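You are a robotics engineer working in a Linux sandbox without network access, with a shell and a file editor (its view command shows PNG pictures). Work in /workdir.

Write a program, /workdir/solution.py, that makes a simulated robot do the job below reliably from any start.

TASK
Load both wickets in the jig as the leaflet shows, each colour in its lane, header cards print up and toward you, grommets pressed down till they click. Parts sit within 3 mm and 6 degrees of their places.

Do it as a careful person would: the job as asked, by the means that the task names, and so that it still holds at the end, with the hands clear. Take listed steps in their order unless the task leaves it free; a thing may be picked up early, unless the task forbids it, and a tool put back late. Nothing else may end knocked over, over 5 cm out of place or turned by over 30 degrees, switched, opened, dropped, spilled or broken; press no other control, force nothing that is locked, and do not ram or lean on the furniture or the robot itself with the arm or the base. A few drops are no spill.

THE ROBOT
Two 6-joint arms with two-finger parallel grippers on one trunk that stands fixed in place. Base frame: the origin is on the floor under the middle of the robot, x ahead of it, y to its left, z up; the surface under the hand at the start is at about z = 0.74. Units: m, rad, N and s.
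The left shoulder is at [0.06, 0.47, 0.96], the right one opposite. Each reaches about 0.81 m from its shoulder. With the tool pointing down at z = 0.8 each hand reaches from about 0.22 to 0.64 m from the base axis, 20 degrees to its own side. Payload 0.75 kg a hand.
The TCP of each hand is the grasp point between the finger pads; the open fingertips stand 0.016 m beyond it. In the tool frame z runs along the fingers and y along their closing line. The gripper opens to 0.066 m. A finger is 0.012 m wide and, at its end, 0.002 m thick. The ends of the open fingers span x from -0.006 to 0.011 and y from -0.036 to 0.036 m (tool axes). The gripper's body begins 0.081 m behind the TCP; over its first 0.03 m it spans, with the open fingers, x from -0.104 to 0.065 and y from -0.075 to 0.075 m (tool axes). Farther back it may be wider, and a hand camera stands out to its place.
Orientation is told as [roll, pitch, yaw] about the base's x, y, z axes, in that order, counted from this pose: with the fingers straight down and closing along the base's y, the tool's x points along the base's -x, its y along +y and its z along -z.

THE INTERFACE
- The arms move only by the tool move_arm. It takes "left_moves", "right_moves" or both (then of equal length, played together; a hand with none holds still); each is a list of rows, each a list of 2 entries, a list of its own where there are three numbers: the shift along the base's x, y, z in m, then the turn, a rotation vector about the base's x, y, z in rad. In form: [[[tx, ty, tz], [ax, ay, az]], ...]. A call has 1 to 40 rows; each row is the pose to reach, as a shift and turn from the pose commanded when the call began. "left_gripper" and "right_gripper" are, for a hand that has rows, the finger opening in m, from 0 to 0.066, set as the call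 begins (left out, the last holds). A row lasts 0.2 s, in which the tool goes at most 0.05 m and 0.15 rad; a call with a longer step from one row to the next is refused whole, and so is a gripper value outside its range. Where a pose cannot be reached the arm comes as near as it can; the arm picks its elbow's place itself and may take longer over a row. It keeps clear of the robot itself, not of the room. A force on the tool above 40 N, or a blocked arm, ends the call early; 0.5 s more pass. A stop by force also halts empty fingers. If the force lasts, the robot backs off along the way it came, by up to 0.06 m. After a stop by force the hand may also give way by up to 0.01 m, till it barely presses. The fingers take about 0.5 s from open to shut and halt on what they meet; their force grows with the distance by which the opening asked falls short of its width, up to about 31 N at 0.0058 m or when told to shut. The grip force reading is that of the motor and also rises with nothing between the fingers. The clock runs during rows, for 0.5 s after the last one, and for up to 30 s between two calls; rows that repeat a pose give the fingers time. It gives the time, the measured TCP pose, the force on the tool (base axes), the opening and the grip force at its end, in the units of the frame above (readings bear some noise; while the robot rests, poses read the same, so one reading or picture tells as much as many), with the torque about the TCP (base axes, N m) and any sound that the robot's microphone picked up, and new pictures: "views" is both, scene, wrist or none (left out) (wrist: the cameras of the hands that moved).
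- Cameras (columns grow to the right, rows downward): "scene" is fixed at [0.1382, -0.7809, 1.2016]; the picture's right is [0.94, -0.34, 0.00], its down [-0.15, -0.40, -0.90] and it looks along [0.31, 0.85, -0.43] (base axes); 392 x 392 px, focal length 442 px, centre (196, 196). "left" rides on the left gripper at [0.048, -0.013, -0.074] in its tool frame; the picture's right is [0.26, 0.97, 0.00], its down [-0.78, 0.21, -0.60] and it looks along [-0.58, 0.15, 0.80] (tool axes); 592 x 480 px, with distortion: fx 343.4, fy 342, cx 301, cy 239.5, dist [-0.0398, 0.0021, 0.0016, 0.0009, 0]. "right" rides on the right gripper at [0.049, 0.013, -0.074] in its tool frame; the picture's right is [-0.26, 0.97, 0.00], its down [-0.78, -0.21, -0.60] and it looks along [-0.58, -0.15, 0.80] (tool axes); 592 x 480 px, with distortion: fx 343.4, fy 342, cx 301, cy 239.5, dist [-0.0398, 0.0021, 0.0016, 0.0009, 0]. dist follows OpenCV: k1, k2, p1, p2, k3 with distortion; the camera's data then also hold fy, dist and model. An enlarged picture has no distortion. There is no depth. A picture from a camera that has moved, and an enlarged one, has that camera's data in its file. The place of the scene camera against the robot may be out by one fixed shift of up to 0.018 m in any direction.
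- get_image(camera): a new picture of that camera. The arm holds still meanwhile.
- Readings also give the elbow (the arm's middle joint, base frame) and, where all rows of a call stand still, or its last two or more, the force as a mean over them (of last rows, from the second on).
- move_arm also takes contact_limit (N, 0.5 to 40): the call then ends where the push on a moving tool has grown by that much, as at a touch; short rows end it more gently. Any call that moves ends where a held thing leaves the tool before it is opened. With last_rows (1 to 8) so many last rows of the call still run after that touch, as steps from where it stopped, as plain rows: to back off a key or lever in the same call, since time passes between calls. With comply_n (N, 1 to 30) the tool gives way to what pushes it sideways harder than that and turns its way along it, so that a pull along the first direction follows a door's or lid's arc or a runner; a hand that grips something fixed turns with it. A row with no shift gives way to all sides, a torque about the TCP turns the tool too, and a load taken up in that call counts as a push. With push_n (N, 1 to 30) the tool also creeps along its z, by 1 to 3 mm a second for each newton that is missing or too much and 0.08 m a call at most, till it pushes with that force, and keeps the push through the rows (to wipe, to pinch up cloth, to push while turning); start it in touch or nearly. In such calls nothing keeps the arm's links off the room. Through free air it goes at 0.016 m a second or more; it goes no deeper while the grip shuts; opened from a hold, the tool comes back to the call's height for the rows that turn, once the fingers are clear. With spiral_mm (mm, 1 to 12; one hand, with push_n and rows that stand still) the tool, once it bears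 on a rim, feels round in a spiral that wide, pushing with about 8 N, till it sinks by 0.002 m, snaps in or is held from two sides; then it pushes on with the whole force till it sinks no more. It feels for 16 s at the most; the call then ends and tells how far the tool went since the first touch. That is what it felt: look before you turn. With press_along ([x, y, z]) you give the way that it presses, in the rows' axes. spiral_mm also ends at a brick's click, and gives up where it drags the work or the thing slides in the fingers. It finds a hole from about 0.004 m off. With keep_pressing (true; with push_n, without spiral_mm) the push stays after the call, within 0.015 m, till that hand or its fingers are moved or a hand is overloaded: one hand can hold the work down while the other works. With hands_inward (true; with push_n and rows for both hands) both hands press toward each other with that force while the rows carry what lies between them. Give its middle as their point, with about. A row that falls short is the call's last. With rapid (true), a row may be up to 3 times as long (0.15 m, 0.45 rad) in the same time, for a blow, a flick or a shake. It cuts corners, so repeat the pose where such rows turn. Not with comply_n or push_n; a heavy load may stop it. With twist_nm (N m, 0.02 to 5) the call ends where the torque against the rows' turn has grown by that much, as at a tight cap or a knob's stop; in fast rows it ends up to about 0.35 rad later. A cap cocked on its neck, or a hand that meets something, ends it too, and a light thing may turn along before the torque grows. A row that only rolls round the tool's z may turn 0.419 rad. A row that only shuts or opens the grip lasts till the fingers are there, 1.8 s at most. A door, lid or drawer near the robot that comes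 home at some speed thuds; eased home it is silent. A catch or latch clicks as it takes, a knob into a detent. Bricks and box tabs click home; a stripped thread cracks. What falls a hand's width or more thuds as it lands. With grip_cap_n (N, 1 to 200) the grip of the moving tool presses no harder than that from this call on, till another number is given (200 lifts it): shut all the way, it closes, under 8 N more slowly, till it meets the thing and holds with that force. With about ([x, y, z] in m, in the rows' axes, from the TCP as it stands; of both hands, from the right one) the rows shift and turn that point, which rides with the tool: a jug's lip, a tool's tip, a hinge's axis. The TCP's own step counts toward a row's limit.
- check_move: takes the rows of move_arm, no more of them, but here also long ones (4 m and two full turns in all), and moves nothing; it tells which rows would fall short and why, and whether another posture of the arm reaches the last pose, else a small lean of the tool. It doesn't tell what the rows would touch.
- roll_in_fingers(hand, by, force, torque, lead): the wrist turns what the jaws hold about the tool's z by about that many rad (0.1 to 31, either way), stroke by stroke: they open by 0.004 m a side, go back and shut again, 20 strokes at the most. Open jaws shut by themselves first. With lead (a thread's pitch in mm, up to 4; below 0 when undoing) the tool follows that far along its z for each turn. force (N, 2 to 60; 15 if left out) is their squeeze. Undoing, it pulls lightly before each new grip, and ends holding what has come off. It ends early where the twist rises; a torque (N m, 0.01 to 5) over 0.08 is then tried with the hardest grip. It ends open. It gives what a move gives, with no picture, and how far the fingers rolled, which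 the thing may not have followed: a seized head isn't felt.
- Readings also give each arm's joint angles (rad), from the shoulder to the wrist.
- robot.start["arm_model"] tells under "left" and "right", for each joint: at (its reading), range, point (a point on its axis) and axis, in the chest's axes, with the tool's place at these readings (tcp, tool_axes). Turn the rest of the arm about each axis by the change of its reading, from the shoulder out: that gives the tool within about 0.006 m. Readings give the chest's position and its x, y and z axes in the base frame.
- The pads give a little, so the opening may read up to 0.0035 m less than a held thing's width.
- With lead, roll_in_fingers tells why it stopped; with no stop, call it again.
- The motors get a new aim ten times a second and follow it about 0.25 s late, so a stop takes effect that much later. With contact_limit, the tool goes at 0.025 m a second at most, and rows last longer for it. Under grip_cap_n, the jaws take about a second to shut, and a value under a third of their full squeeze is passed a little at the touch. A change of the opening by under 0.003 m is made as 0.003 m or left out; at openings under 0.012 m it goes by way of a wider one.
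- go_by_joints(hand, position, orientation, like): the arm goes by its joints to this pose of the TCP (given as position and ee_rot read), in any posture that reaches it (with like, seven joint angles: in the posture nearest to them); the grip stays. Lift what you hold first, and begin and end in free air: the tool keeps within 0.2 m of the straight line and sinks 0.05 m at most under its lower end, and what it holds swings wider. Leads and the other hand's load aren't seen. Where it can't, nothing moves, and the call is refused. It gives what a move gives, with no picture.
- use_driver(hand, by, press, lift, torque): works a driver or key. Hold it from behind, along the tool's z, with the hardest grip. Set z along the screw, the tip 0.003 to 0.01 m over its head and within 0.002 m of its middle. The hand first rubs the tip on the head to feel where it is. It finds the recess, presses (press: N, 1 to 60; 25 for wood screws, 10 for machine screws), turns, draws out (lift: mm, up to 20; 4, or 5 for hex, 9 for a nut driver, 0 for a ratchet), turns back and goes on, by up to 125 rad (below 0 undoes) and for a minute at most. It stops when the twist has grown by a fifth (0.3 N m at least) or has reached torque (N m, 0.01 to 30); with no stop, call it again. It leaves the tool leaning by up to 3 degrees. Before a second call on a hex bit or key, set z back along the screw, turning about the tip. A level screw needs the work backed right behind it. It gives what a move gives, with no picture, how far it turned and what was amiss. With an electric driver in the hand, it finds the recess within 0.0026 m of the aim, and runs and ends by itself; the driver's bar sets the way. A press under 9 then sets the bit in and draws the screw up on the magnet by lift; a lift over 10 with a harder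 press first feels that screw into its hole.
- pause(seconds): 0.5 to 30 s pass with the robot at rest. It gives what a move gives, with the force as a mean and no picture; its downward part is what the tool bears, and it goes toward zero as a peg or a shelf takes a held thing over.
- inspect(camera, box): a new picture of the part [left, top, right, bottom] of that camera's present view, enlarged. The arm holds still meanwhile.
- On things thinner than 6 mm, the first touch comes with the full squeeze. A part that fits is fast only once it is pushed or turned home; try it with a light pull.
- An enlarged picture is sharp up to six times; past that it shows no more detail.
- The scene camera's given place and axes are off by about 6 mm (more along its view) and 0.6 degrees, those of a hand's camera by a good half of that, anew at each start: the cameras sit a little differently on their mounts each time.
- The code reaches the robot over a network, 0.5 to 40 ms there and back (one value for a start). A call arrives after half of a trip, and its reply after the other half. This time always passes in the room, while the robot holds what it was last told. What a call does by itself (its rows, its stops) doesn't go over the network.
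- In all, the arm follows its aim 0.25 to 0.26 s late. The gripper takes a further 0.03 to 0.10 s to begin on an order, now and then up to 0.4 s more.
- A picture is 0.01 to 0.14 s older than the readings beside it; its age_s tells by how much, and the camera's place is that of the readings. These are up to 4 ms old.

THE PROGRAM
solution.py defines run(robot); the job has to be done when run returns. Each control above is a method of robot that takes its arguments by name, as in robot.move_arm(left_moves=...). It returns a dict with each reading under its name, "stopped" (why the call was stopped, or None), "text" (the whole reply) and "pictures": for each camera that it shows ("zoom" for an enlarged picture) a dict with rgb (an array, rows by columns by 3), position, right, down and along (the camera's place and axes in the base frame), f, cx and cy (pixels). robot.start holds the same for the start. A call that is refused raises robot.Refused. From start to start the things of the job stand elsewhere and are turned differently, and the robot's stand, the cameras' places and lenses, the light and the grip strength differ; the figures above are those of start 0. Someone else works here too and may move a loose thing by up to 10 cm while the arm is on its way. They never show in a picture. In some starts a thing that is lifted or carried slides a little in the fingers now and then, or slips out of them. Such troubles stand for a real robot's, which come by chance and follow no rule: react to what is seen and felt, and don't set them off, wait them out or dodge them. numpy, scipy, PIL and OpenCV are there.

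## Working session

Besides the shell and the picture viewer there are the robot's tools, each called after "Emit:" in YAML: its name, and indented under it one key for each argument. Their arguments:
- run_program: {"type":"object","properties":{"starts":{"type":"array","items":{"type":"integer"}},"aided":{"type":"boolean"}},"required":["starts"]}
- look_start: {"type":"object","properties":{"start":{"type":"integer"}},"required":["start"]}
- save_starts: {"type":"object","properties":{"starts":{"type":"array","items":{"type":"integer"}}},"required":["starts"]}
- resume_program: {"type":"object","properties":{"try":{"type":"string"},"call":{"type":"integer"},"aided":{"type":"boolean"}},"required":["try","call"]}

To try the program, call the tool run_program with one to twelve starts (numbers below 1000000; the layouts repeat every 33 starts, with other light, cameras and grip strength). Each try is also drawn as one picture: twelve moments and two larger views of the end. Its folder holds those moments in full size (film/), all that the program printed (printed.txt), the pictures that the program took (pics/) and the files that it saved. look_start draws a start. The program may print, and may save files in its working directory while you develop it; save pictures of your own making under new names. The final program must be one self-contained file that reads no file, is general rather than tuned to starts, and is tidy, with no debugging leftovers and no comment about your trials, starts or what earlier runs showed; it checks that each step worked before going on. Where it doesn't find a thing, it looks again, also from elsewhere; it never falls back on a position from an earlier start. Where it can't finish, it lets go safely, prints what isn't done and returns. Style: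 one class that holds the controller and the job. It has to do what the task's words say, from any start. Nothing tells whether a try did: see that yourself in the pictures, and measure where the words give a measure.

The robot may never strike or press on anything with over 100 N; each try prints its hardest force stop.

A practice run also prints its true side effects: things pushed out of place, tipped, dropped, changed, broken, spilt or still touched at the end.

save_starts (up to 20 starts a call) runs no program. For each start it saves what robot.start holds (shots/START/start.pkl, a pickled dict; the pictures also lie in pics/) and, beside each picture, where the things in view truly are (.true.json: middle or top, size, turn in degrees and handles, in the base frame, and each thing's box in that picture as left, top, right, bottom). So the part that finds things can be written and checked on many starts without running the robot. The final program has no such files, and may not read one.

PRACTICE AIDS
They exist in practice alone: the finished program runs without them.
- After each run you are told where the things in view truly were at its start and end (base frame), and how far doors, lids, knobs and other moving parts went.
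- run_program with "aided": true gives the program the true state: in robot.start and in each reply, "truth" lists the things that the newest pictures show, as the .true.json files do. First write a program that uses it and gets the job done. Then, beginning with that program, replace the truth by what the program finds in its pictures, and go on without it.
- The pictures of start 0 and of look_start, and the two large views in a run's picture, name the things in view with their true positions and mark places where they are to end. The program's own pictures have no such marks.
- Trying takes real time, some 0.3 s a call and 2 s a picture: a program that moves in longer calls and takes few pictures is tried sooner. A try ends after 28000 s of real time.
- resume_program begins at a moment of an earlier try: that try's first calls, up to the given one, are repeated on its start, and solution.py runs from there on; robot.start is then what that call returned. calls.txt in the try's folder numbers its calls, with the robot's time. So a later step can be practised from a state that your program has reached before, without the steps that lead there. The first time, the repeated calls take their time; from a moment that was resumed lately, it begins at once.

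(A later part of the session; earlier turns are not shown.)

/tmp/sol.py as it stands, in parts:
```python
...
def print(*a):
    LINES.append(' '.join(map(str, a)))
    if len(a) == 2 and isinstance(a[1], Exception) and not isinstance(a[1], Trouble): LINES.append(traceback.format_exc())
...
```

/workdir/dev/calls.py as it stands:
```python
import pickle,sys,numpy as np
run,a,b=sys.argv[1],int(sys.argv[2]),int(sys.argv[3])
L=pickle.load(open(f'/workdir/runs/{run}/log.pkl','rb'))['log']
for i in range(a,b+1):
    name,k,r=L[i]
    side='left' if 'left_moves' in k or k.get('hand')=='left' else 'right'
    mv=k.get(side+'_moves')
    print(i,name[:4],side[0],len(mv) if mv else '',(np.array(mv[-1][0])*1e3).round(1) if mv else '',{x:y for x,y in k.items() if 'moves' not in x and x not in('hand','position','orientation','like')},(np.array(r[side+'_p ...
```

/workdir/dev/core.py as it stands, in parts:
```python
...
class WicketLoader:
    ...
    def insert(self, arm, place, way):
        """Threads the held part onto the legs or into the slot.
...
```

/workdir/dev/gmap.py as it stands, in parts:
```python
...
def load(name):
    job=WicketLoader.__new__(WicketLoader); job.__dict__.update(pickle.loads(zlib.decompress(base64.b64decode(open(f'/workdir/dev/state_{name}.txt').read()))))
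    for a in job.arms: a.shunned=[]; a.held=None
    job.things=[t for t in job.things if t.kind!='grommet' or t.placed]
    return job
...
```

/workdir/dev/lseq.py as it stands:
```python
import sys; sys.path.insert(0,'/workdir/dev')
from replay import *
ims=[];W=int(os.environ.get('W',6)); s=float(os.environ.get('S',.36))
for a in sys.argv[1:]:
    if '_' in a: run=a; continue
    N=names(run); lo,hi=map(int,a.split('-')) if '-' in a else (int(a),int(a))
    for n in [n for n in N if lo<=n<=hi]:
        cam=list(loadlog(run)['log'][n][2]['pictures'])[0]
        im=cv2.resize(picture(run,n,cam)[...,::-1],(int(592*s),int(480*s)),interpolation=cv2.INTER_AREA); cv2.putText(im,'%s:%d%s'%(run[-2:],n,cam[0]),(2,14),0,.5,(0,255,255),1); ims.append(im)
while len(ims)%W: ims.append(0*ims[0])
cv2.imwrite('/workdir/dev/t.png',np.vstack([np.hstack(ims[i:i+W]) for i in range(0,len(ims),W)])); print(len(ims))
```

```bash
cd /workdir; python dev/calls.py 066_start18 404 457 | cut -c1-200; python dev/calls.py 066_start25 490 510 | cut -c1-200; S=0.5 W=4 python dev/lseq.py 066_start18 440-460 066_start25 497-512
```

```text
404 move l 3 [0. 0. 0.] {'grip_cap_n': 12, 'left_gripper': 0.0} [396.  143.1 813.8] [1.1, -0.7, 4.1] 55.8 9.5 
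405 move l 3 [0. 0. 0.] {'grip_cap_n': 200, 'left_gripper': 0.0} [396.  143.1 813.8] [0.1, -0.2, 3.8] 55.1 32.1 
406 move l 16 [  7.4   4.9 -21. ] {} [400.8 146.9 808.8] [-15.5, 15.0, 28.0] 55.4 31.8 
407 move l 2 [0.3 1.3 0. ] {} [400.9 147.1 808.6] [-15.7, 14.1, 27.7] 55.4 32.3 
408 move l 2 [0.4 1.2 0. ] {} [400.9 147.1 808.5] [-11.6, 9.1, 28.7] 55.4 32.2 
409 move l 2 [0.4 1.2 0. ] {} [400.9 147.1 808.5] [-13.3, 12.1, 26.7] 55.1 32.6 
410 move l 2 [0.5 1.2 0. ] {} [400.9 147.2 808.5] [-14.9, 10.6, 26.5] 55.4 32.2 
411 move l 2 [0.4 1.1 0. ] {} [400.9 147.2 808.5] [-12.0, 7.0, 27.0] 55.1 32.7 
412 move l 2 [-0.5  0.5 -2. ] {} [400.9 147.2 808.4] [-14.4, 10.3, 27.5] 55.1 32.5 
413 move l 2 [0.5 1.1 0. ] {} [400.9 147.2 808.3] [-14.7, 9.2, 28.1] 55.1 32.0 
414 move l 2 [0.4 1.1 0. ] {} [400.9 147.2 808.3] [-12.4, 8.0, 26.6] 55.1 32.7 
415 move l 2 [0.4 1.1 0. ] {} [401.1 147.  808.4] [-12.8, 7.3, 28.0] 55.1 32.3 
416 move l 2 [0.4 1.2 0. ] {} [401.1 147.1 808.4] [-11.0, 4.8, 26.5] 55.1 32.2 
417 move l 2 [0.3 1.1 0. ] {} [401.1 147.1 808.4] [-12.7, 5.6, 25.8] 55.1 32.8 
418 move l 2 [-0.5  0.5 -2. ] {} [401.2 147.1 808.4] [-9.0, 3.7, 27.3] 55.1 32.0 
419 move l 2 [0.2 1.  0. ] {} [401.2 147.2 808.3] [-9.3, 3.5, 27.6] 55.1 31.8 
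420 move l 2 [0.2 1.  0. ] {} [401.2 147.2 808.3] [-6.8, 1.4, 28.5] 55.1 31.5 
421 move l 2 [0.2 1.  0. ] {} [401.2 147.3 808.3] [-9.3, 2.0, 26.3] 55.1 31.7 
422 move l 2 [0.3 0.9 0. ] {} [401.2 147.3 808.3] [-10.6, 3.8, 23.8] 55.1 32.3 
423 move l 2 [0.3 1.  0. ] {} [401.2 147.3 808.3] [-8.6, 0.1, 24.5] 55.1 31.9 
424 move l 2 [-0.5  0.5 -2. ] {} [401.3 147.3 808.2] [-7.2, 0.3, 26.9] 55.1 32.0 
425 move l 2 [0.2 0.9 0. ] {} [401.3 147.3 808.2] [-11.2, 2.4, 25.7] 55.1 31.8 
426 move l 2 [0.2 1.  0. ] {} [401.3 147.4 808.2] [-7.8, -0.8, 26.5] 55.1 32.2 
427 move l 2 [0.3 0.9 0. ] {} [401.3 147.4 808.1] [-9.7, 0.9, 26.4] 55.1 32.0 
428 move l 2 [0.3 0.9 0. ] {} [401.3 147.4 808.1] [-8.6, -1.8, 26.5] 55.1 32.3 
429 move l 2 [0.3 0.9 0. ] {} [401.3 147.4 808.1] [-9.1, -1.4, 27.2] 55.1 32.7 
430 move l 2 [-0.5  0.5 -2. ] {} [401.3 147.4 808.1] [-9.9, 0.7, 26.6] 55.1 32.1 
431 move l 2 [0.3 0.9 0. ] {} [401.3 147.4 808.1] [-10.2, 0.7, 26.3] 55.1 32.3 
432 move l 2 [0.3 0.9 0. ] {} [401.3 147.4 808.1] [-8.7, -2.7, 28.6] 55.1 32.1 
433 move l 2 [0.3 0.8 0. ] {} [401.3 147.4 808. ] [-8.4, -0.9, 27.5] 55.1 31.9 
434 move l 2 [0.3 0.8 0. ] {} [401.3 147.5 808. ] [-6.4, -3.2, 28.6] 55.1 31.9 
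435 move l 2 [0.3 0.8 0. ] {} [401.3 147.5 808. ] [-7.8, -3.6, 27.9] 55.1 32.0 
436 move l 2 [-0.6  0.5 -2. ] {} [401.3 147.5 808. ] [-9.2, -2.3, 27.6] 55.1 32.1 
437 move l 2 [0.3 0.8 0. ] {} [401.3 147.5 808. ] [-7.1, -4.1, 29.2] 55.1 31.9 
438 move l 2 [0.3 0.8 0. ] {} [401.3 147.5 808. ] [-7.7, -3.1, 29.0] 55.1 32.3 
439 move l 2 [0.3 0.8 0. ] {} [401.3 147.5 808. ] [-8.4, -2.5, 29.2] 55.1 31.9 
440 move l 2 [0.3 0.8 0. ] {} [401.3 147.5 807.9] [-6.2, -5.8, 29.4] 55.1 32.3 
441 move l 2 [0.3 0.8 0. ] {} [401.3 147.5 807.9] [-7.5, -5.5, 30.2] 55.1 32.7 
442 move l 2 [-0.6  0.5 -1.9] {} [401.3 147.5 808. ] [-8.0, -4.5, 29.9] 55.1 32.6 
443 move l 3 [0. 0. 0.] {'grip_cap_n': 200, 'left_gripper': 0.066} [400.1 154.9 789.6] [1.6, -10.9, 7.5] 65.9 0.6 
444 move l 4 [ 5.1 -4.4 18.8] {} [401.3 157.3 793.6] [6.1, -13.7, 0.1] 65.9 0.0 
445 move l 9 [-7.8 -8.7 44.2] {} [398.8 166.2 827.1] [2.0, -4.1, -6.1] 65.9 0.1 
446 move l 3 [0. 0. 0.] {'grip_cap_n': 200, 'left_gripper': 0.0659} [398.9 166.2 827.6] [1.2, -3.3, -5.6] 65.9 0.0 
447 move l 1 [0. 0. 0.] {'views': 'wrist'} [399.  166.3 827.6] [2.2, -4.1, -5.6] 65.9 0.1 
448 move l 20 [-37.7  -2.5  17. ] {'left_gripper': 0.066} [388.2 150.3 833.8] [0.8, -0.7, -0.1] 66.2 1.5 stopped in row 9 (left hand): the arm was blocked;
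449 go_b l   {} [388.  150.2 833.8] [0.6, -2.1, -0.1] 66.2 0.6 
450 move l 19 [-102.   375.9  158.3] {} [389.3 162.2 845.6] [-2.0, 2.1, -4.2] 66.2 1.3 stopped in row 5 (left hand): the force on the too
451 go_b l   {} [389.2 162.1 845.5] [0.7, -1.2, -4.1] 66.2 0.9 
452 move l 19 [-89.3 354.6 145.3] {} [388.5 166.  846.6] [-0.8, 0.2, -5.3] 66.2 1.1 stopped in row 4 (left hand): the force on the too
453 go_b l   {} [388.4 165.7 846.4] [2.8, -3.5, -6.2] 66.2 0.6 
454 move l 19 [-88.7 350.8 144. ] {} [383.9 173.5 849.8] [-0.5, -1.2, -0.8] 65.9 0.2 stopped in row 5 (left hand): the force on the too
455 go_b l   {} [382.3 170.7 850.1] [2.2, -4.1, -1.1] 65.9 0.0 
456 move l 19 [-98.7 352.5 142.7] {} [289.1 522.3 999.3] [5.3, 0.8, 0.9] 65.9 0.0 
457 move l 2 [-15.5   9.1   1.6] {} [ 273.5  532.6 1001.1] [5.0, 1.0, 1.0] 65.9 0.0 
490 move r 2 [-0.3 -0.5 -2. ] {} [402.9   3.9 811.8] [8.9, 14.6, 13.6] 55.3 26.6 
491 move r 2 [-0.2 -0.5 -0. ] {} [402.9   3.9 811.8] [10.0, 14.0, 14.9] 55.3 25.8 
492 move r 2 [-0.2 -0.5 -0. ] {} [403.    3.9 811.9] [5.7, 8.0, 12.2] 55.3 26.1 
493 move r 2 [-0.2 -0.5  0. ] {} [403.    3.9 811.9] [4.6, 5.7, 11.8] 55.3 26.0 
494 move r 2 [-0.3 -0.5 -1.9] {} [403.    3.9 811.9] [11.6, 16.5, 14.8] 55.3 25.7 
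495 move r 2 [-0.2 -0.5  0. ] {} [403.    3.9 811.8] [12.1, 16.4, 13.0] 55.3 26.2 
496 move r 2 [-0.2 -0.5  0. ] {} [403.    3.8 811.9] [5.3, 7.9, 11.8] 55.3 25.9 
497 move r 2 [-0.3 -0.5 -1.9] {} [403.    3.9 811.9] [6.1, 9.3, 13.6] 55.3 25.9 
498 move r 3 [0. 0. 0.] {'grip_cap_n': 200, 'right_gripper': 0.066} [393.1  -4.1 792.3] [1.9, 6.1, 3.8] 66.1 0.2 
499 move r 5 [ 3.9  5.5 24.3] {} [391.   -5.5 793.6] [5.3, 9.9, -2.0] 66.1 0.0 
500 move r 9 [-1.6 -1.1 44.3] {} [391.  -12.7 829.3] [0.3, 1.5, -4.8] 66.1 0.0 
501 move r 3 [0. 0. 0.] {'grip_cap_n': 200, 'right_gripper': 0.066} [391.4 -12.5 830. ] [1.1, 0.9, -4.7] 66.1 0.1 
502 move r 1 [0. 0. 0.] {'views': 'wrist'} [391.7 -12.5 830.4] [0.6, 2.4, -3.8] 66.1 0.1 
503 move r 8 [-51.  -12.6  19.6] {'right_gripper': 0.066} [365.8 -16.4 856.6] [-3.2, -3.1, -4.4] 66.1 0.1 stopped in row 8 (right hand): the force on the to
504 go_b r   {} [365.8 -15.9 856.9] [3.0, 5.3, -1.8] 66.1 0.0 
505 move r 9 [ -30.9 -203.   -66.9] {'right_gripper': 0.066} [359.5 -21.4 855.8] [-2.2, -0.3, -4.8] 66.1 0.1 stopped in row 4 (right hand): the force on the to
506 go_b r   {} [359.5 -20.5 856.3] [2.3, 4.7, -3.1] 66.1 0.0 
507 move r 8 [ -26.3 -198.4  -65.4] {'right_gripper': 0.066} [351.6 -24.  858.2] [-4.6, -5.3, 0.1] 66.1 0.2 stopped in row 4 (right hand): the force on the to
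508 go_b r   {} [351.6 -24.2 857.9] [0.0, -0.3, -1.1] 66.1 0.0 
509 move r 8 [ -20.7 -195.2  -67.4] {'right_gripper': 0.066} [ 331.3 -216.6  803.4] [-0.4, 0.3, 1.7] 66.1 0.0 
510 move r 5 [  0.9  -2.3 -12.1] {} [ 333.4 -219.1  790.9] [1.3, 0.9, 3.2] 66.1 0.1 
8
```

View /workdir/dev/t.png

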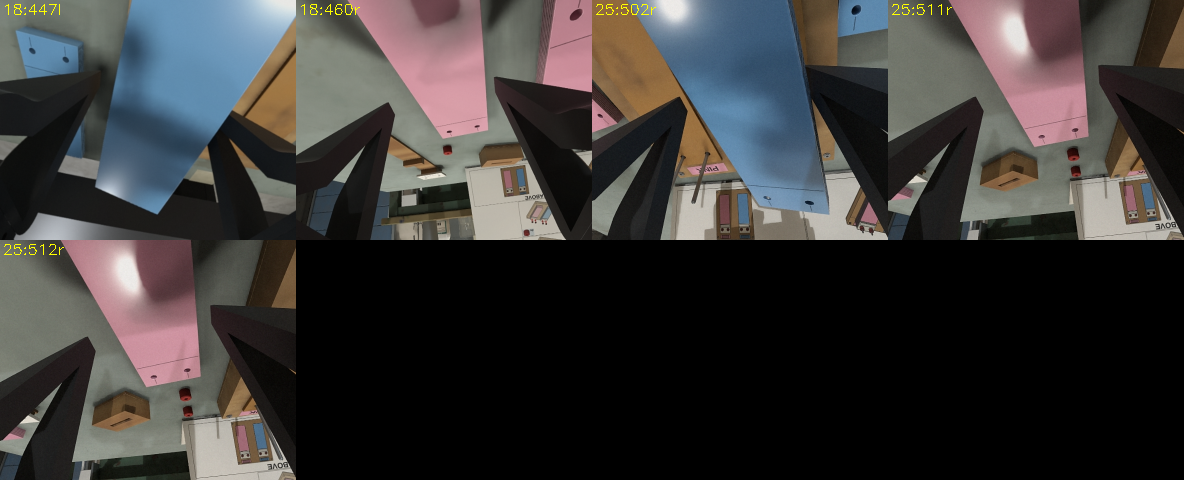

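```bash
cd /workdir; cut -c1-200 runs/066_start15/dev.txt | grep -v best_fit; echo; cut -c1-200 runs/066_start19/dev.txt | tail -22; echo; cut -c1-200 runs/066_start12/dev.txt
```

```text
[75] PICK wick l c1.2 y-0 l15 at(1,0,50)
  [110] thread x17 (-0.9 0.8 -12.2)
  [126] seated [ 0.7  0.1 -2.4] s0.88 true[-1. -0.  2.] y0 t0 
[126] PICK AGAIN wicket
  [154] seated [ 0.4  0.3 -0.4] s0.89 true[-0.  1.  0.] y1 t0 
[154] PICK wick r c0.8 y-0 l15 at(1,0,50)
  [204] thread x27 (2.1 -0.4 -1.0)
  [231] thread x21 (0.6 1.2 -0.2)
  [264] thread x27 (0.7 0.9 -1.2)
  [289] thread x19 (0.8 0.6 -1.4)
  [322] thread x27 (-0.7 2.0 -0.6)
  [341] STOPPED stopped in row 2 (right hand): the held thing left the tool; the commanded pose is now the measured one
Trouble: the right arm was stopped: stopped in row 2 (right hand): the held thing left the tool; the commanded pose is now the measured one
  [364] FOUND wicket [-5. -6. 29.] y-79 t90 true[-0. -0. -1.] y93 t90
[364] PICK wick l c9.5 y-0 l45 at(1,0,69)
  [385] STOPPED stopped in row 5 (left hand): the held thing left the tool; the commanded pose is now the measured one
Trouble: the left arm was stopped: stopped in row 5 (left hand): the held thing left the tool; the commanded pose is now the measured one
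  [409] FOUND wicket [-36. -20.  30.] y-56 t90 true[ 1.  0. -2.] y220 t90
[409] PICK wick r c9.5 y-0 l75 at(2,0,53) VIA(-174,-24,28,-50)
  [429] put_down (-174.0 -24.0 28.0|38.7 83.8 -38.7)
[444] PICK wick r c11.4 y-0 l40 at(1,0,50)
Trouble: the wicket isn't where it was
  [466] FOUND wicket [-146.  -56.   30.] y-138 t90 true[-1. -0. -2.] y131 t90
[466] PICK wick r c7.6 y-0 l40 at(1,0,50)
  [508] thread x23 (-2.8 -0.8 -12.1)
  [519] seated [ 0.6  0.2 -0.3] s0.91 true[-1. -0.  0.] y181 t0 
[519] PICK back l c1.0 y-0 l-5 at(-77,0,-2)
  [540] DROP D backing [-19.9  50.1  99.2]
Trouble: dropped
  [557] FOUND backing [-98.  49.  28.] y1 t0 true[-1. -0.  0.] y1 t0
[557] PICK back l c1.2 y-0 l10 at(-77,0,-1)
  [589] thread x16 (-0.9 2.1 -7.7)
  [599] seated [-1.1  0.2 -0.8] s0.88 true[0. 1. 1.] y0 t0 
[599] PICK back r c0.7 y-0 l5 at(-77,0,-2)
  [631] thread x14 (-1.1 -0.3 -5.5)
  [631] DROP B backing [ -0.8 -52.   81.1]
  [632] TEXT ['heard: thud']
Trouble: dropped
  [648] FOUND backing [-76. -53.  29.] y1 t0 true[-0. -0. -1.] y1 t0
[648] PICK blue l c0.7 y-0 l10 at(-77,0,5)
  [686] thread x15 (0.4 -0.6 -0.2)
  [686] DROP B blue [-0.9 51.4 86.8]
Trouble: dropped
  [703] FOUND blue [-78.  50.  37.] y1 t2 true[0. 1. 0.] y1 t0
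[703] PICK AGAIN blue
  [726] seated [ 0.2  0.4 -0.3] s0.89 true[-0.  1.  0.] y0 t0 
[726] PICK pink r c1.0 y-0 l15 at(-77,0,5)
  [745] DROP A pink [  4.6 -50.2  95.2]
Trouble: dropped
  [762] FOUND pink [-75. -52.  63.] y-0 t16 true[-0. -1.  0.] y0 t17
[762] PICK AGAIN pink
  [808] lower x31 (-0.7 0.5 21.6) [0.9, 4.8, 23.6]
  [815] seated [0.7 6.  1.4] s0.45 true[ 0.  0. -1.] y-4 t0 
[815] PICK AGAIN pink
  [844] seated [-0.  -0.4 -0.4] s0.84 true[0. 0. 0.] y0 t0 
[844] PICK blue l c1.3 y-0 l20 at(-77,0,6)
  [880] thread x15 (0.6 -0.9 -1.6)
  [880] DROP B blue [ 0.1 51.3 85.4]
Trouble: dropped
  [897] FOUND blue [-78.  50.  51.] y1 t0 true[-0.  0.  0.] y1 t0
[897] PICK AGAIN blue
  [925] seated [-0.   0.3 -0.3] s0.84 true[0. 1. 0.] y0 t0 
[925] PICK pink r c1.1 y-0 l-10 at(-77,0,5)
  [946] DROP A pink [ -3.4 -47.4  94.9]
Trouble: dropped
  [963] FOUND pink [-81. -48.  73.] y0 t14 true[-0. -1.  1.] y0 t14
[963] PICK pink r c1.9 y-0 l20 at(-77,0,6)
  [1003] thread x17 (-0.0 -1.3 -8.1)
  [1018] seated [ 0.1 -0.  -0.4] s0.92 true[-0.  0.  0.] y0 t0 
[1018] PICK head l c1.5 y-0 l10 at(-1,0,-1)
  [1023] PRINT 0.102 1.00
  [1040] DROP A header [ 3.2 49.4 96.4]
Trouble: dropped
  [1057] FOUND header [-7. 50. 77.] y-0 t67 true[-0. -0.  1.] y0 t67
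[1057] PICK head l c6.6 y-0 l-30 at(-1,0,1) VIA(-135,223,0,17)
  [1061] PRINT 0.032 1.00
  [1072] put_down (-135.1 222.7 0.0|0.0 0.0 17.4)
[1083] PICK head l c2.3 y-0 l20 at(-1,0,-0)
  [1087] PRINT 0.117 1.00
  [1129] thread x24 (-0.8 1.8 -6.6)
  [1143] seated [-0.3 -0.8 -0.2] s0.81 true[0. 1. 0.] y0 t0 
[1143] PICK head r c1.8 y-0 l10 at(-1,0,-1)
  [1150] PRINT 0.133 1.00
  [1163] DROP D header [-22.6 -54.5  99. ]
Trouble: dropped
  [1180] FOUND header [-27. -54.  60.] y-0 t0 true[-1.  0.  0.] y0 t0
[1180] PICK head r c8.0 y90 l5 at(-5,0,-2) VIA(-107,-206,0,-38)
  [1184] PRINT 0.078 1.00
  [1194] put_down (-107.3 -206.5 0.0|0.0 0.0 -38.3)
[1206] PICK head r c2.3 y-0 l25 at(-1,0,0)
  [1210] PRINT 0.140 1.00
  [1248] thread x20 (-1.0 -2.0 -11.6)
  [1263] seated [-0.3 -0.  -0.4] s0.84 true[0. 0. 0.] y0 t0 

Trouble: dropped
  [572] best_fit pink 37s #283 0.75 0.34 0.77 0.33 0.97 0.73 0.39 0.96 0.73 0.97 0.97 0.73 0.37 0.34 0.96 0.38 -> 0.97
  [578] best_fit pink 25s #299 0.85 0.50 0.82 0.48 0.95 0.69 0.95 0.69 -> 0.95
  [578] FOUND pink [-95. -52.  51.] y-1 t0 true[ 0. -0.  0.] y-1 t0
[578] PICK pink r c1.4 y-0 l25 at(-77,0,6)
  [608] thread x13 (-0.9 -1.3 -7.1)
  [623] seated [ 0.   0.8 -0.2] s0.94 true[-0.  0.  0.] y0 t0 
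[623] PICK head l c3.0 y-0 l25 at(-1,0,0)
  [629] PRINT 0.080 1.00
  [667] thread x24 (-0.8 1.6 -7.0)
  [668] DROP C header [-1.  53.5 76.9]
Trouble: dropped
  [679] best_fit header 22s #325 0.77 0.64 0.77 0.64 0.77 0.59 0.67 0.71 -> 0.71
  [685] best_fit header 12s #333 0.94 0.56 0.96 0.56 0.95 0.58 0.54 0.42 -> 0.95
  [685] FOUND header [-5. 52. 60.] y-0 t0 true[0. 0. 0.] y0 t0
[685] PICK head r c1.1 y-0 l15 at(-1,0,-1)
  [691] PRINT 0.167 1.00
  [705] DROP D header [ -5.3 -51.3  97.9]
Trouble: dropped
  [716] best_fit header 27s #349 0.90 0.49 0.82 0.54 0.75 0.57 0.33 0.44 0.91 0.48 0.67 0.58 0.57 0.54 0.68 0.64 -> 0.91
  [722] best_fit header 11s #365 0.78 0.55 0.67 0.60 0.59 0.62 0.98 0.63 -> 0.98
  [722] FOUND header [ -4. -51.  60.] y0 t0 true[-7. -0. 16.] y0 t52

[80] PICK wick l c1.7 y-0 l25 at(1,0,50)
  [120] thread x21 (1.3 -0.3 -0.8)
  [156] thread x30 (-0.2 0.6 -3.6)
  [180] STOPPED stopped in row 1 (left hand): the held thing left the tool; the commanded pose is now the measured one
Trouble: the left arm was stopped: stopped in row 1 (left hand): the held thing left the tool; the commanded pose is now the measured one
  [193] best_fit wicket 11s #106 0.16 0.18 0.73 0.72 0.56 0.15 0.17 0.24 -> 0.72
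  [199] best_fit wicket 13s #114 0.02 0.11 0.86 0.50 0.59 0.52 -> 0.86
  [199] FOUND wicket [77. 76. 20.] y-176 t112 true[-0.  1. -4.] y0 t111
[199] PICK wick l c17.5 y165 l-50 at(1,16,53) VIA(-179,3,28,47)
Trouble: the wicket isn't where it was
  [212] best_fit wicket 29s #122 0.10 0.10 0.80 0.29 0.36 0.29 -> 0.80
  [218] best_fit wicket 14s #128 0.12 0.18 0.86 0.61 -> 0.86
  [218] FOUND wicket [103.  34.   0.] y-77 t90 true[-0. -3.  2.] y1 t90
[218] SHOVE [ 0. 40.  0.]
  [235] shove [106.3  22.5  11.8] [-0.6, 0.7, 2.8]
  [236] shove [106.5  22.4  11.8] [-2.0, 1.3, 1.7]
  [237] shove [106.9  22.5  11.4] [0.8, -0.5, 1.3]
  [238] shove [106.6  22.5  11.1] [-0.1, 0.7, 2.3]
  [244] shoved (-1.7 -3.9 0.6|-0.5 0.1 -1.0)
[244] SHOVE [-10.   0.   0.]
  [259] shove [86.1 25.2  7.8] [8.1, -3.4, 7.7]
  [260] shove [85.8 27.   8.9] [18.0, -9.8, 7.8]
  [266] shoved (1.8 2.0 7.0|0.0 -0.7 0.9)
[266] SHOVE [-10.   0.   0.]
  [281] shove [104.3  20.2  25.4] [0.5, 0.1, 1.2]
  [282] shove [104.9  19.8  25.8] [-2.5, 1.5, 1.7]
  [283] shove [104.7  19.9  25.4] [-4.8, 3.9, 2.9]
  [284] shove [104.   20.4  23. ] [4.6, -2.9, 1.5]
  [290] shoved (1.6 -0.8 1.3|2.1 3.0 0.5)
[290] PICK AGAIN wicket
Trouble: the wicket can't be reached
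  [298] best_fit wicket 30s #142 0.19 0.15 0.80 0.53 0.53 0.49 -> 0.80
  [304] best_fit wicket 10s #148 0.12 0.15 0.88 0.58 -> 0.88
  [304] FOUND wicket [103.  34.  -0.] y-54 t89 true[-0. -3.  2.] y1 t90
[304] SHOVE [ 0. 30.  0.]
  [319] shove [123.8  44.4  10.9] [1.6, -1.7, 1.1]
  [320] shove [124.8  44.7  11.3] [-0.4, 0.6, 1.1]
  [321] shove [125.1  44.7  11.2] [-1.2, 1.1, 1.4]
  [322] shove [125.3  44.8  11. ] [3.6, -1.3, 1.1]
  [328] shoved (-2.2 4.1 5.4|-4.1 0.9 -0.8)
[328] SHOVE [-10.  40.   0.]
  [348] shove [100.6  45.2   8.2] [11.7, -11.7, 9.5]
  [354] shoved (-2.3 5.3 9.7|0.3 -0.8 -0.2)
```

```bash
cd /workdir; python dev/calls.py 066_start12 95 182 | cut -c1-170; S=0.5 W=4 python dev/lseq.py 066_start12 95-190
```

```text
95 move l 10 [ 3.2 -1.3 52.4] {} [565.3 197.2 837.3] [-0.4, -0.4, -4.0] 34.8 27.6 
96 move l 1 [0. 0. 0.] {'views': 'wrist'} [565.5 197.1 837.7] [-0.9, 0.1, -4.3] 34.8 28.2 
97 move l 13 [ -29.9 -145.    -9.1] {} [538.7  49.3 844.9] [-2.8, 3.7, 1.4] 34.4 27.3 
98 move l 5 [  4.4   1.7 -10.3] {} [543.1  50.8 833.5] [-5.0, 4.6, 1.6] 34.4 27.0 
99 move l 1 [0. 0. 0.] {'views': 'wrist'} [543.1  50.8 833.5] [-4.1, 4.2, 1.3] 34.4 27.6 
100 move l 5 [-13.4  -2.6  18. ] {} [529.1  51.4 835. ] [3.5, -3.6, -3.2] 34.4 27.3 
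101 move l 2 [ 1.  -1.1  0.6] {} [529.2  51.9 835.8] [2.3, -2.4, -1.6] 34.4 27.4 
102 move l 2 [ 0.9 -1.4  0.6] {} [530.8  50.1 836.8] [1.9, -1.6, -2.9] 34.4 27.0 
103 move l 4 [ -2.5   2.7 -21.8] {} [530.2  50.  831.5] [-8.2, 7.1, 0.1] 34.4 27.3 
104 move l 2 [-0.3  0.3 -2. ] {} [530.4  49.7 831.2] [0.5, 0.8, 1.7] 34.4 27.2 
105 move l 2 [-0.2  0.5 -0. ] {} [530.5  49.3 830.7] [1.9, -3.1, 1.0] 34.4 27.5 
106 move l 2 [-0.3  0.8 -0.1] {} [529.3  51.  829.8] [-3.6, 4.2, 0.2] 34.4 27.0 
107 move l 2 [ 0.5 -0.5  0.3] {} [529.9  51.  828.8] [-2.1, 2.7, 1.4] 34.4 27.1 
108 move l 2 [-0.3  0.3 -2. ] {} [530.8  50.5 829. ] [-1.7, 0.7, 1.3] 34.4 27.7 
109 move l 2 [-0.6  0.  -0.2] {} [530.7  50.5 828.7] [-0.3, -0.1, 2.0] 34.4 27.3 
110 move l 2 [-0.5  0.  -0.2] {} [529.9  50.9 828.2] [0.2, -1.0, 0.7] 34.4 27.8 
111 move l 2 [-0.3  0.3 -2. ] {} [529.8  51.  827.9] [1.3, -0.6, 1.6] 34.4 27.1 
112 move l 2 [-0.3  0.3 -2. ] {} [529.3  51.5 825.7] [-5.7, 8.0, 1.3] 34.4 26.7 
113 move l 2 [ 0.1 -0.3 -0. ] {} [529.3  51.6 825.7] [-6.6, 6.5, 1.8] 34.4 27.3 
114 move l 2 [-0.3  0.3 -2. ] {} [529.3  51.5 825.6] [-0.5, -1.2, 3.1] 34.4 27.2 
115 move l 2 [ 0.1 -0.3 -0. ] {} [529.5  51.3 825.4] [1.5, -1.7, 4.6] 34.4 26.7 
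116 move l 2 [-0.3  0.3 -2. ] {} [530.4  51.1 825. ] [2.9, -3.6, 5.1] 34.4 27.2 
117 move l 2 [-0.7  0.  -0.2] {} [530.2  50.9 825. ] [3.0, -2.9, 4.9] 34.4 27.1 
118 move l 2 [-0.3  0.3 -2. ] {} [530.1  50.9 825.1] [-4.0, 5.7, 5.3] 34.4 26.9 
119 move l 2 [-0.5  0.2 -0.3] {} [530.3  51.  825. ] [2.3, -1.2, 6.4] 34.4 26.8 
120 move l 2 [-0.3  0.3 -2. ] {} [530.4  51.  824.8] [-3.3, 3.9, 6.5] 34.4 27.3 
121 move l 1 [0. 0. 0.] {'views': 'wrist'} [530.3  51.1 824.8] [-2.7, 4.2, 5.8] 34.4 27.0 
122 move l 6 [ 4.1 -4.4 31.9] {} [529.8  51.3 829.5] [9.1, -9.9, -2.4] 34.4 27.2 
123 move l 5 [ 0.2 -0.2 13.3] {} [529.   51.8 839.5] [0.6, -1.5, -3.8] 34.4 27.5 
124 move l 5 [ 11.    3.6 -16.4] {} [538.1  51.3 842. ] [-8.3, 7.7, 0.6] 34.4 27.5 
125 move l 5 [  3.2  -1.  -10.1] {} [541.9  50.7 832.1] [-6.6, 6.8, 1.7] 34.4 26.9 
126 move l 1 [0. 0. 0.] {'views': 'wrist'} [542.   50.6 832.1] [-6.4, 6.4, 0.2] 34.4 27.2 
127 move l 5 [-12.3  -2.9  18.7] {} [532.7  49.5 835.4] [8.2, -8.9, -2.1] 34.4 26.8 
128 move l 4 [-3.2  1.5 -2.6] {} [529.2  51.1 833.5] [7.2, -8.0, -1.6] 34.4 27.3 
129 move l 2 [ 1.  -0.9  0.6] {} [528.8  51.5 833.6] [1.8, -2.0, -2.6] 34.4 27.4 
130 move l 2 [ 1.3 -1.1  0.7] {} [528.6  50.8 834.2] [1.2, -0.9, -1.8] 34.4 27.2 
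131 move l 2 [ 1.3 -0.6  0.6] {} [530.1  49.  835.1] [2.8, -2.0, -2.8] 34.4 27.1 
132 move l 4 [ -2.6   2.7 -21.8] {} [531.3  48.6 832.8] [-0.2, 0.9, 1.6] 34.4 27.6 
133 move l 2 [-0.5  0.9 -0.4] {} [530.8  48.6 832.2] [-1.8, 0.5, 2.1] 34.4 27.2 
134 move l 2 [-0.1  0.9 -0.2] {} [529.5  50.5 829.1] [-2.2, 2.5, 0.4] 34.4 27.9 
135 move l 2 [ 0.8 -0.4  0.3] {} [529.5  50.5 829. ] [-4.5, 4.6, 0.2] 34.4 26.5 
136 move l 2 [ 0.8 -0.5  0.3] {} [530.6  48.9 829.2] [-0.7, 0.9, 0.6] 34.4 27.3 
137 move l 2 [-0.3  0.3 -2. ] {} [530.4  49.4 828. ] [-4.4, 6.3, 1.8] 34.4 27.4 
138 move l 2 [-0.2  0.8 -0.3] {} [530.3  50.  826.7] [2.6, -2.8, 1.5] 34.4 27.1 
139 move l 2 [-0.4  0.5 -0.3] {} [529.3  51.  825.9] [-4.4, 4.4, -0.4] 34.4 27.4 
140 move l 2 [ 0.4 -0.2  0.2] {} [529.3  51.  825.8] [-3.6, 4.0, -0.4] 34.4 27.2 
141 move l 2 [ 0.4 -0.2  0.2] {} [530.5  51.4 826.2] [1.4, -0.7, 1.0] 34.4 27.0 
142 move l 2 [-0.4 -0.4 -0.1] {} [530.   51.1 825.9] [1.2, -0.2, 0.2] 34.4 26.7 
143 move l 2 [-0.3  0.3 -2. ] {} [530.3  50.4 825.7] [4.5, -5.3, 4.4] 34.4 27.5 
144 move l 2 [-0.6  0.5 -0.3] {} [530.4  50.4 825.7] [1.3, -2.8, 3.7] 34.4 27.4 
145 move l 2 [-0.3  0.3 -2. ] {} [530.3  50.5 825.7] [3.1, -3.4, 4.3] 34.4 26.9 
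146 move l 2 [-0.6  0.5 -0.2] {} [530.2  50.5 825.7] [4.9, -6.0, 3.5] 34.4 27.1 
147 move l 2 [-0.3  0.3 -2. ] {} [530.1  50.7 825.7] [1.1, -2.4, 3.6] 34.4 26.9 
148 move l 2 [-0.4  0.3 -0.2] {} [529.2  51.5 824.9] [0.8, -1.6, 1.9] 34.4 27.2 
149 move l 2 [-0.3  0.3 -2. ] {} [529.9  52.  824.6] [-0.7, 1.2, 3.1] 34.4 27.4 
150 move l 2 [-0.3 -0.6  0.1] {} [529.9  52.1 824.6] [-4.3, 5.9, 2.9] 34.4 26.7 
151 move l 2 [-0.3  0.3 -2. ] {} [529.9  52.2 824.5] [-4.4, 5.6, 4.0] 34.4 27.7 
152 move l 2 [-0.3 -0.8  0.1] {} [530.1  51.9 824.2] [2.0, -2.7, 7.2] 34.4 27.4 
153 move l 2 [-0.3  0.3 -2. ] {} [529.8  51.9 823.8] [-0.4, 0.4, 5.5] 34.4 27.3 
154 move l 2 [-0.4 -0.4 -0.2] {} [529.9  51.7 823.3] [2.5, -2.2, 5.9] 34.4 27.3 
155 move l 2 [-0.3  0.3 -2. ] {} [529.   51.7 821.7] [-3.4, 6.2, 6.9] 34.4 27.5 
156 move l 2 [-0.3  0.3 -2. ] {} [528.9  51.7 821.4] [-5.1, 6.8, 6.9] 34.4 27.3 
157 move l 1 [0. 0. 0.] {'views': 'wrist'} [528.9  51.7 821.3] [-5.5, 6.2, 6.4] 34.4 27.4 
158 move l 6 [ 4.3 -4.6 31.8] {} [527.4  51.8 821.2] [2.9, -2.3, -5.7] 34.4 27.3 
159 move l 5 [-0.3  0.3 12.5] {} [526.9  51.8 833.4] [1.1, -0.5, -3.4] 34.4 27.4 
160 move l 5 [ 11.6   2.9 -11. ] {} [540.7  51.9 843.9] [-6.2, 6.1, 1.3] 34.4 27.5 
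161 move l 5 [ -0.2  -3.5 -11.4] {} [542.   48.3 835.8] [-0.8, 1.3, 1.4] 33.7 25.1 
162 move l 1 [0. 0. 0.] {'views': 'wrist'} [541.9  48.4 835.6] [-0.6, 0.7, 2.2] 33.7 24.9 
163 move l 7 [-7.6  4.4 -6.1] {} [531.7  51.2 827. ] [-3.5, 3.2, 0.4] 33.7 24.8 
164 move l 4 [0.8 1.5 0.8] {} [531.6  52.8 826.3] [-5.7, 5.0, -0.2] 33.7 25.3 
165 move l 4 [0.6 0.8 0.3] {} [532.9  53.5 825.5] [2.6, -2.4, 2.3] 33.7 24.7 
166 go_b l   {} [532.6  53.9 825.5] [-4.6, 5.3, -1.4] 33.7 24.8 
167 move l 4 [ 2.2 -3.8 15.2] {} [533.4  51.6 830.9] [5.0, -3.5, -3.5] 33.7 24.8 
168 move l 2 [ 1.2 -1.   0.6] {} [535.   49.3 832.8] [10.6, -8.8, -2.1] 33.7 24.6 
169 move l 4 [ -2.8   2.7 -22.4] {} [535.2  50.  831.7] [-0.1, 0.6, 1.3] 33.7 24.7 
170 move l 2 [-0.3  0.3 -2. ] {} [534.4  50.3 828.1] [-3.4, 3.3, 1.1] 33.7 24.7 
171 move l 2 [-0.3  0.3 -2. ] {} [533.9  50.3 825.8] [-7.8, 7.8, 1.8] 33.7 24.8 
172 move l 2 [0.3 0.3 0.1] {} [533.8  50.3 825.8] [-7.6, 7.8, 1.7] 33.7 25.3 
173 move l 2 [0.4 0.3 0.1] {} [533.9  50.3 825.8] [-3.9, 4.1, 2.8] 33.7 24.9 
174 move l 2 [-0.3  0.3 -2. ] {} [533.9  50.3 825.7] [-2.4, 1.9, 4.1] 33.7 25.0 
175 move l 2 [0.4 0.3 0. ] {} [534.2  50.3 825.7] [2.4, -2.7, 4.5] 33.7 24.8 
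176 move l 2 [-0.3  0.3 -2. ] {} [534.8  50.4 825.7] [-0.8, -0.6, 5.2] 33.7 24.2 
177 move l 2 [-0.3  0.3 -0.1] {} [534.9  50.3 825.6] [-2.5, 1.8, 4.2] 33.7 24.1 
178 move l 2 [-0.3  0.3 -0.1] {} [535.   50.4 825.7] [-4.0, 4.2, 5.4] 33.7 24.6 
179 move l 2 [-0.4  0.3 -0.2] {} [535.6  51.1 824.8] [5.4, -6.1, -0.1] 28.5 0.0 
180 move l 2 [-0.8 -0.2 -0.2] {} [533.9  51.9 822.3] [6.6, -7.1, 2.8] 0.0 22.5 stopped in row 1 (left hand): the held thing left 
181 go_b l   {} [533.8  52.3 822.4] [-3.1, 3.3, -1.0] 0.0 22.8 
182 move l 3 [0. 0. 0.] {'grip_cap_n': 200, 'left_gripper': 0.014} [533.6  52.1 819.8] [6.0, -6.5, -0.3] 14.1 0.0 
8
```

View /workdir/dev/t.png

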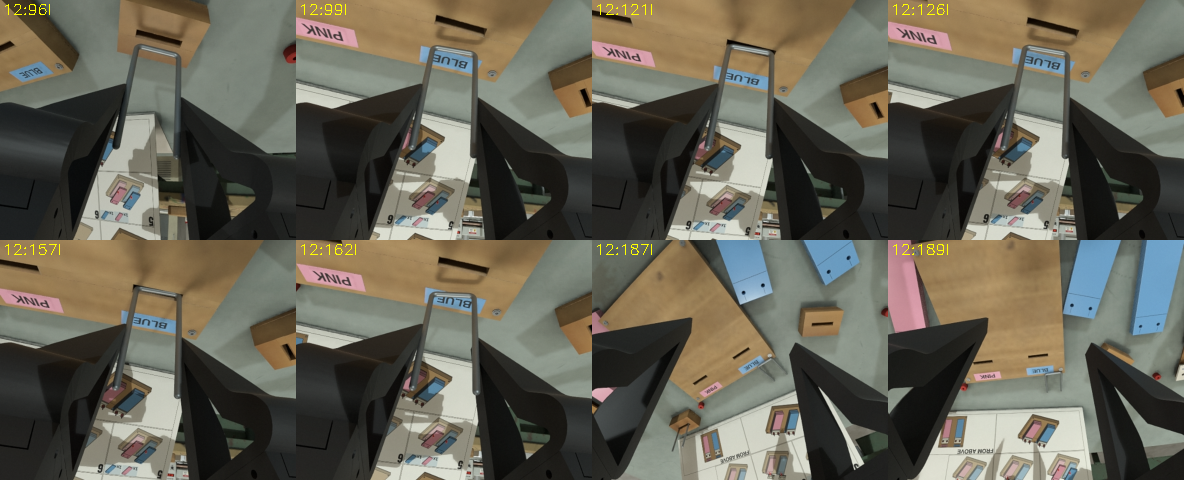

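```bash
cd /workdir; cat > dev/t25.py <<'E'
import sys; sys.path.insert(0,'/workdir/dev')
import pickle,numpy as np
np.set_printoptions(precision=1,suppress=True,linewidth=200)
from scipy.spatial.transform import Rotation as R
run,a,b=sys.argv[1],int(sys.argv[2]),int(sys.argv[3])
D=pickle.load(open(f'/workdir/runs/{run}/log.pkl','rb'))
for n in range(a,b+1):
    r=D['log'][n][2]
    if r.get('pictures'):
        side=list(r['pictures'])[0]
        T=[t for t in r.get('truth') or [] if 'wicket' in t['name'] and 'holder' not in t['name']]
        print(n,side,'%.1f'%(r.get(side+'_gripper_width',0)*1e3),[(np.array(t['centre'])*1e3,round(t['yaw'],1),round(t['tilt'],1)) for t in T])
        for f in D['fits']:
            if f['kind']=='wicket' and f['views'][-1][0]==n:
                p=f['pose']; print('      fit s%.2f'%f['support'],(p[:3,:3]@[0,0,0.041]+p[:3,3])*1e3,R.from_matrix(p[:3,:3]).as_euler('ZYX',degrees=True))
E
python dev/t25.py 066_start12 90 180; python dev/t25.py 066_start15 165 341; python - <<'E'
import pickle
D=pickle.load(open('/workdir/runs/066_start12/log.pkl','rb'))
print([t for t in D['log'][99][2]['truth'] if 'wicket' in t['name']])
E
```

```text
96 left 34.8 [(array([566., 197., 819.]), -123.0, 0), (array([ 614., -189.,  786.]), -92.0, 0)]
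      fit s0.92 [ 36.7 197.8  79.1] [-33.   -0.1   0.2]
      fit s0.92 [ 36.7 197.8  79.1] [-33.   -0.1   0.2]
      fit s0.92 [ 36.6 197.9  79.2] [-33.3  -0.1   0.2]
99 left 34.4 [(array([544.,  51., 814.]), -85.0, 0), (array([ 614., -189.,  786.]), -92.0, 0)]
      fit s0.87 [15.  52.8 75.4] [ 0.8 -0.3  0.3]
      fit s0.90 [15.7 52.7 74.9] [ 5.4 -0.9  0.2]
      fit s0.89 [15.9 52.7 74.7] [ 5.9 -0.8  0.3]
121 left 34.4 [(array([531.,  52., 806.]), -86.0, 2), (array([ 614., -189.,  786.]), -92.0, 0)]
      fit s0.86 [ 2.  53.  66.7] [0.1 1.  0. ]
      fit s0.90 [ 2.5 52.9 66.4] [3.4 0.7 0.1]
      fit s0.90 [ 2.2 52.9 66.6] [3.2 0.5 0.1]
126 left 34.4 [(array([543.,  51., 813.]), -86.0, 0), (array([ 614., -189.,  786.]), -92.0, 0)]
      fit s0.85 [14.3 52.5 74.6] [ 1.  -1.1  0.1]
      fit s0.88 [14.8 52.4 73.7] [ 3.7 -0.9  0. ]
      fit s0.87 [14.6 52.4 74. ] [ 3.6 -0.9 -0. ]
157 left 34.4 [(array([530.,  52., 802.]), -88.0, 0), (array([ 614., -189.,  786.]), -92.0, 0)]
      fit s0.95 [ 1.1 53.4 62.7] [ 0.1  0.1 -0.2]
      fit s0.95 [ 1.2 53.4 62.6] [ 1.2  0.3 -0.2]
      fit s0.87 [ 0.8 53.4 63.5] [-0.7  0.4 -0.2]
162 left 33.7 [(array([543.,  49., 817.]), -80.0, 5), (array([ 614., -189.,  786.]), -92.0, 0)]
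      fit s0.84 [14.5 50.4 78.2] [ 0.2 -4.4 -0.4]
      fit s0.91 [15.  50.  77.5] [ 9.4 -5.8 -1.4]
      fit s0.88 [15.3 50.1 77.3] [ 7.3 -4.9 -1. ]
      fit s0.92 [15.  50.  77.5] [ 9.7 -5.8 -1.4]
      fit s0.91 [15.  50.  77.4] [ 9.9 -5.9 -1.5]
      fit s0.92 [15.  50.  77.5] [ 9.9 -5.9 -1.4]
173 right 34.7 [(array([480.,  53., 786.]), -89.0, 0), (array([ 506., -228.,  819.]), -78.0, 0)]
      fit s0.90 [  26.3 -228.    78. ] [10.6  0.9 -0.2]
      fit s0.90 [  26.1 -228.    78.4] [11.6  1.  -0.2]
      fit s0.88 [  26.2 -228.    77.9] [11.4  0.8 -0.3]
177 right 34.7 [(array([480.,  53., 786.]), -89.0, 0), (array([496., -51., 818.]), -89.0, 1)]
      fit s0.84 [ 16.1 -51.2  77.9] [ 0.2 -1.7 -0. ]
      fit s0.86 [ 15.9 -51.2  78.1] [ 0.7 -1.7 -0.1]
      fit s0.81 [ 16.4 -51.2  77.1] [-1.4 -1.2  0.1]
205 right 34.0 [(array([480.,  53., 786.]), -89.0, 0), (array([480., -52., 807.]), -80.0, 4)]
      fit s0.84 [  3.2 -52.   66.4] [0.4 4.3 0.2]
      fit s0.90 [  0.9 -52.1  65.8] [8.1 4.5 0.7]
      fit s0.81 [  0.8 -52.1  66.3] [8.6 3.9 0.6]
210 right 34.0 [(array([480.,  53., 786.]), -89.0, 0), (array([491., -53., 816.]), -80.0, 1)]
      fit s0.85 [ 13.8 -52.7  75.7] [ 0.1 -1.2  0.1]
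      fit s0.85 [ 12.5 -52.8  72.4] [ 4.8 -0.8  0.1]
      fit s0.80 [ 12.  -52.8  75.5] [ 6.  -0.2  0.2]
232 right 34.0 [(array([480.,  53., 786.]), -89.0, 0), (array([477., -51., 807.]), -80.0, 0)]
      fit s0.91 [  0.1 -50.5  63.8] [-0.2  0.7  0.2]
      fit s0.84 [ -2.3 -50.6  67. ] [7.9 0.4 0.1]
      fit s0.85 [  0.2 -50.6  67. ] [0.1 0.4 0.1]
237 right 34.0 [(array([480.,  53., 786.]), -89.0, 0), (array([491., -52., 817.]), -80.0, 0)]
      fit s0.79 [ 14.3 -51.9  74.1] [ 0.4 -0.5 -0.4]
      fit s0.79 [ 14.2 -51.9  74.2] [ 1.  -0.5 -0.4]
      fit s0.83 [ 13.3 -51.9  74.2] [ 3.9  0.5 -0.2]
265 right 34.0 [(array([480.,  53., 786.]), -89.0, 0), (array([479., -52., 807.]), -76.0, 1)]
      fit s0.88 [  2.  -51.3  64.2] [ 4.2  1.1 -0.2]
      fit s0.84 [  0.7 -51.4  66.3] [ 9.   1.5 -0. ]
      fit s0.92 [  2.5 -51.2  63.5] [ 1.4  0.9 -0.2]
270 right 33.7 [(array([480.,  53., 786.]), -89.0, 0), (array([492., -51., 818.]), -80.0, 0)]
      fit s0.83 [ 15.1 -51.4  74.8] [ 0.3 -0.5  0.2]
      fit s0.84 [ 15.  -51.4  74.8] [ 0.6 -0.5  0.2]
      fit s0.80 [ 15.1 -51.4  75.5] [0.2 0.1 0.4]
290 right 33.7 [(array([480.,  53., 786.]), -89.0, 0), (array([478., -51., 807.]), -84.0, 1)]
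      fit s0.87 [  1.8 -51.4  63.6] [-4.4  1.2 -0.1]
      fit s0.90 [  0.7 -51.3  66.5] [-0.5  1.1 -0. ]
      fit s0.82 [  1.7 -51.4  63.6] [-3.4  0.8 -0.1]
295 right 33.7 [(array([480.,  53., 786.]), -89.0, 0), (array([490., -52., 816.]), -79.0, 1)]
      fit s0.77 [ 13.3 -52.1  72.4] [ 0.6  0.9 -0.1]
      fit s0.84 [ 11.5 -52.1  72.9] [ 6.5  0.6 -0.1]
      fit s0.84 [ 12.1 -52.1  72.8] [5.  1.2 0. ]
      fit s0.86 [ 11.5 -52.1  72.9] [ 6.6  0.5 -0.1]
      fit s0.90 [ 10.  -52.1  76.2] [10.2  0.  -0.3]
      fit s0.86 [ 11.5 -52.1  72.9] [ 6.6  0.5 -0.1]
323 right 33.7 [(array([480.,  53., 786.]), -89.0, 0), (array([478., -50., 807.]), -84.0, 1)]
      fit s0.94 [  0.1 -50.4  64.9] [-0.  -1.2  0.2]
      fit s0.95 [ -1.  -50.2  63.6] [ 2.6 -0.6  0.3]
      fit s0.92 [ -0.8 -50.2  63.5] [ 2.3 -0.5  0.3]
328 right 33.7 [(array([480.,  53., 786.]), -89.0, 0), (array([491., -51., 817.]), -84.0, 0)]
      fit s0.82 [ 13.6 -51.8  74.4] [1.  0.9 0.7]
      fit s0.91 [ 11.8 -51.5  77.1] [ 5.3 -0.6  0.2]
      fit s0.84 [ 13.2 -51.7  75.1] [2.4 0.6 0.6]
      fit s0.91 [ 11.7 -51.5  77.2] [ 5.4 -0.7  0.2]
      fit s0.91 [ 11.7 -51.5  77.2] [ 5.5 -0.7  0.2]
      fit s0.91 [ 11.8 -51.5  77.2] [ 5.4 -0.6  0.2]
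[{'name': 'wire wicket', 'centre': [0.544, 0.051, 0.814], 'size': [0.036, 0.004, 0.082], 'yaw': -85.0, 'tilt': 0, 'foot_top_z': [0.773, 0.855]}, {'name': 'wire wicket', 'centre': [0.614, -0.189, 0.786], 'size': [0.036, 0.004, 0.082], 'yaw': -92.0, 'tilt': 0, 'foot_top_z': [0.745, 0.827]}]
```

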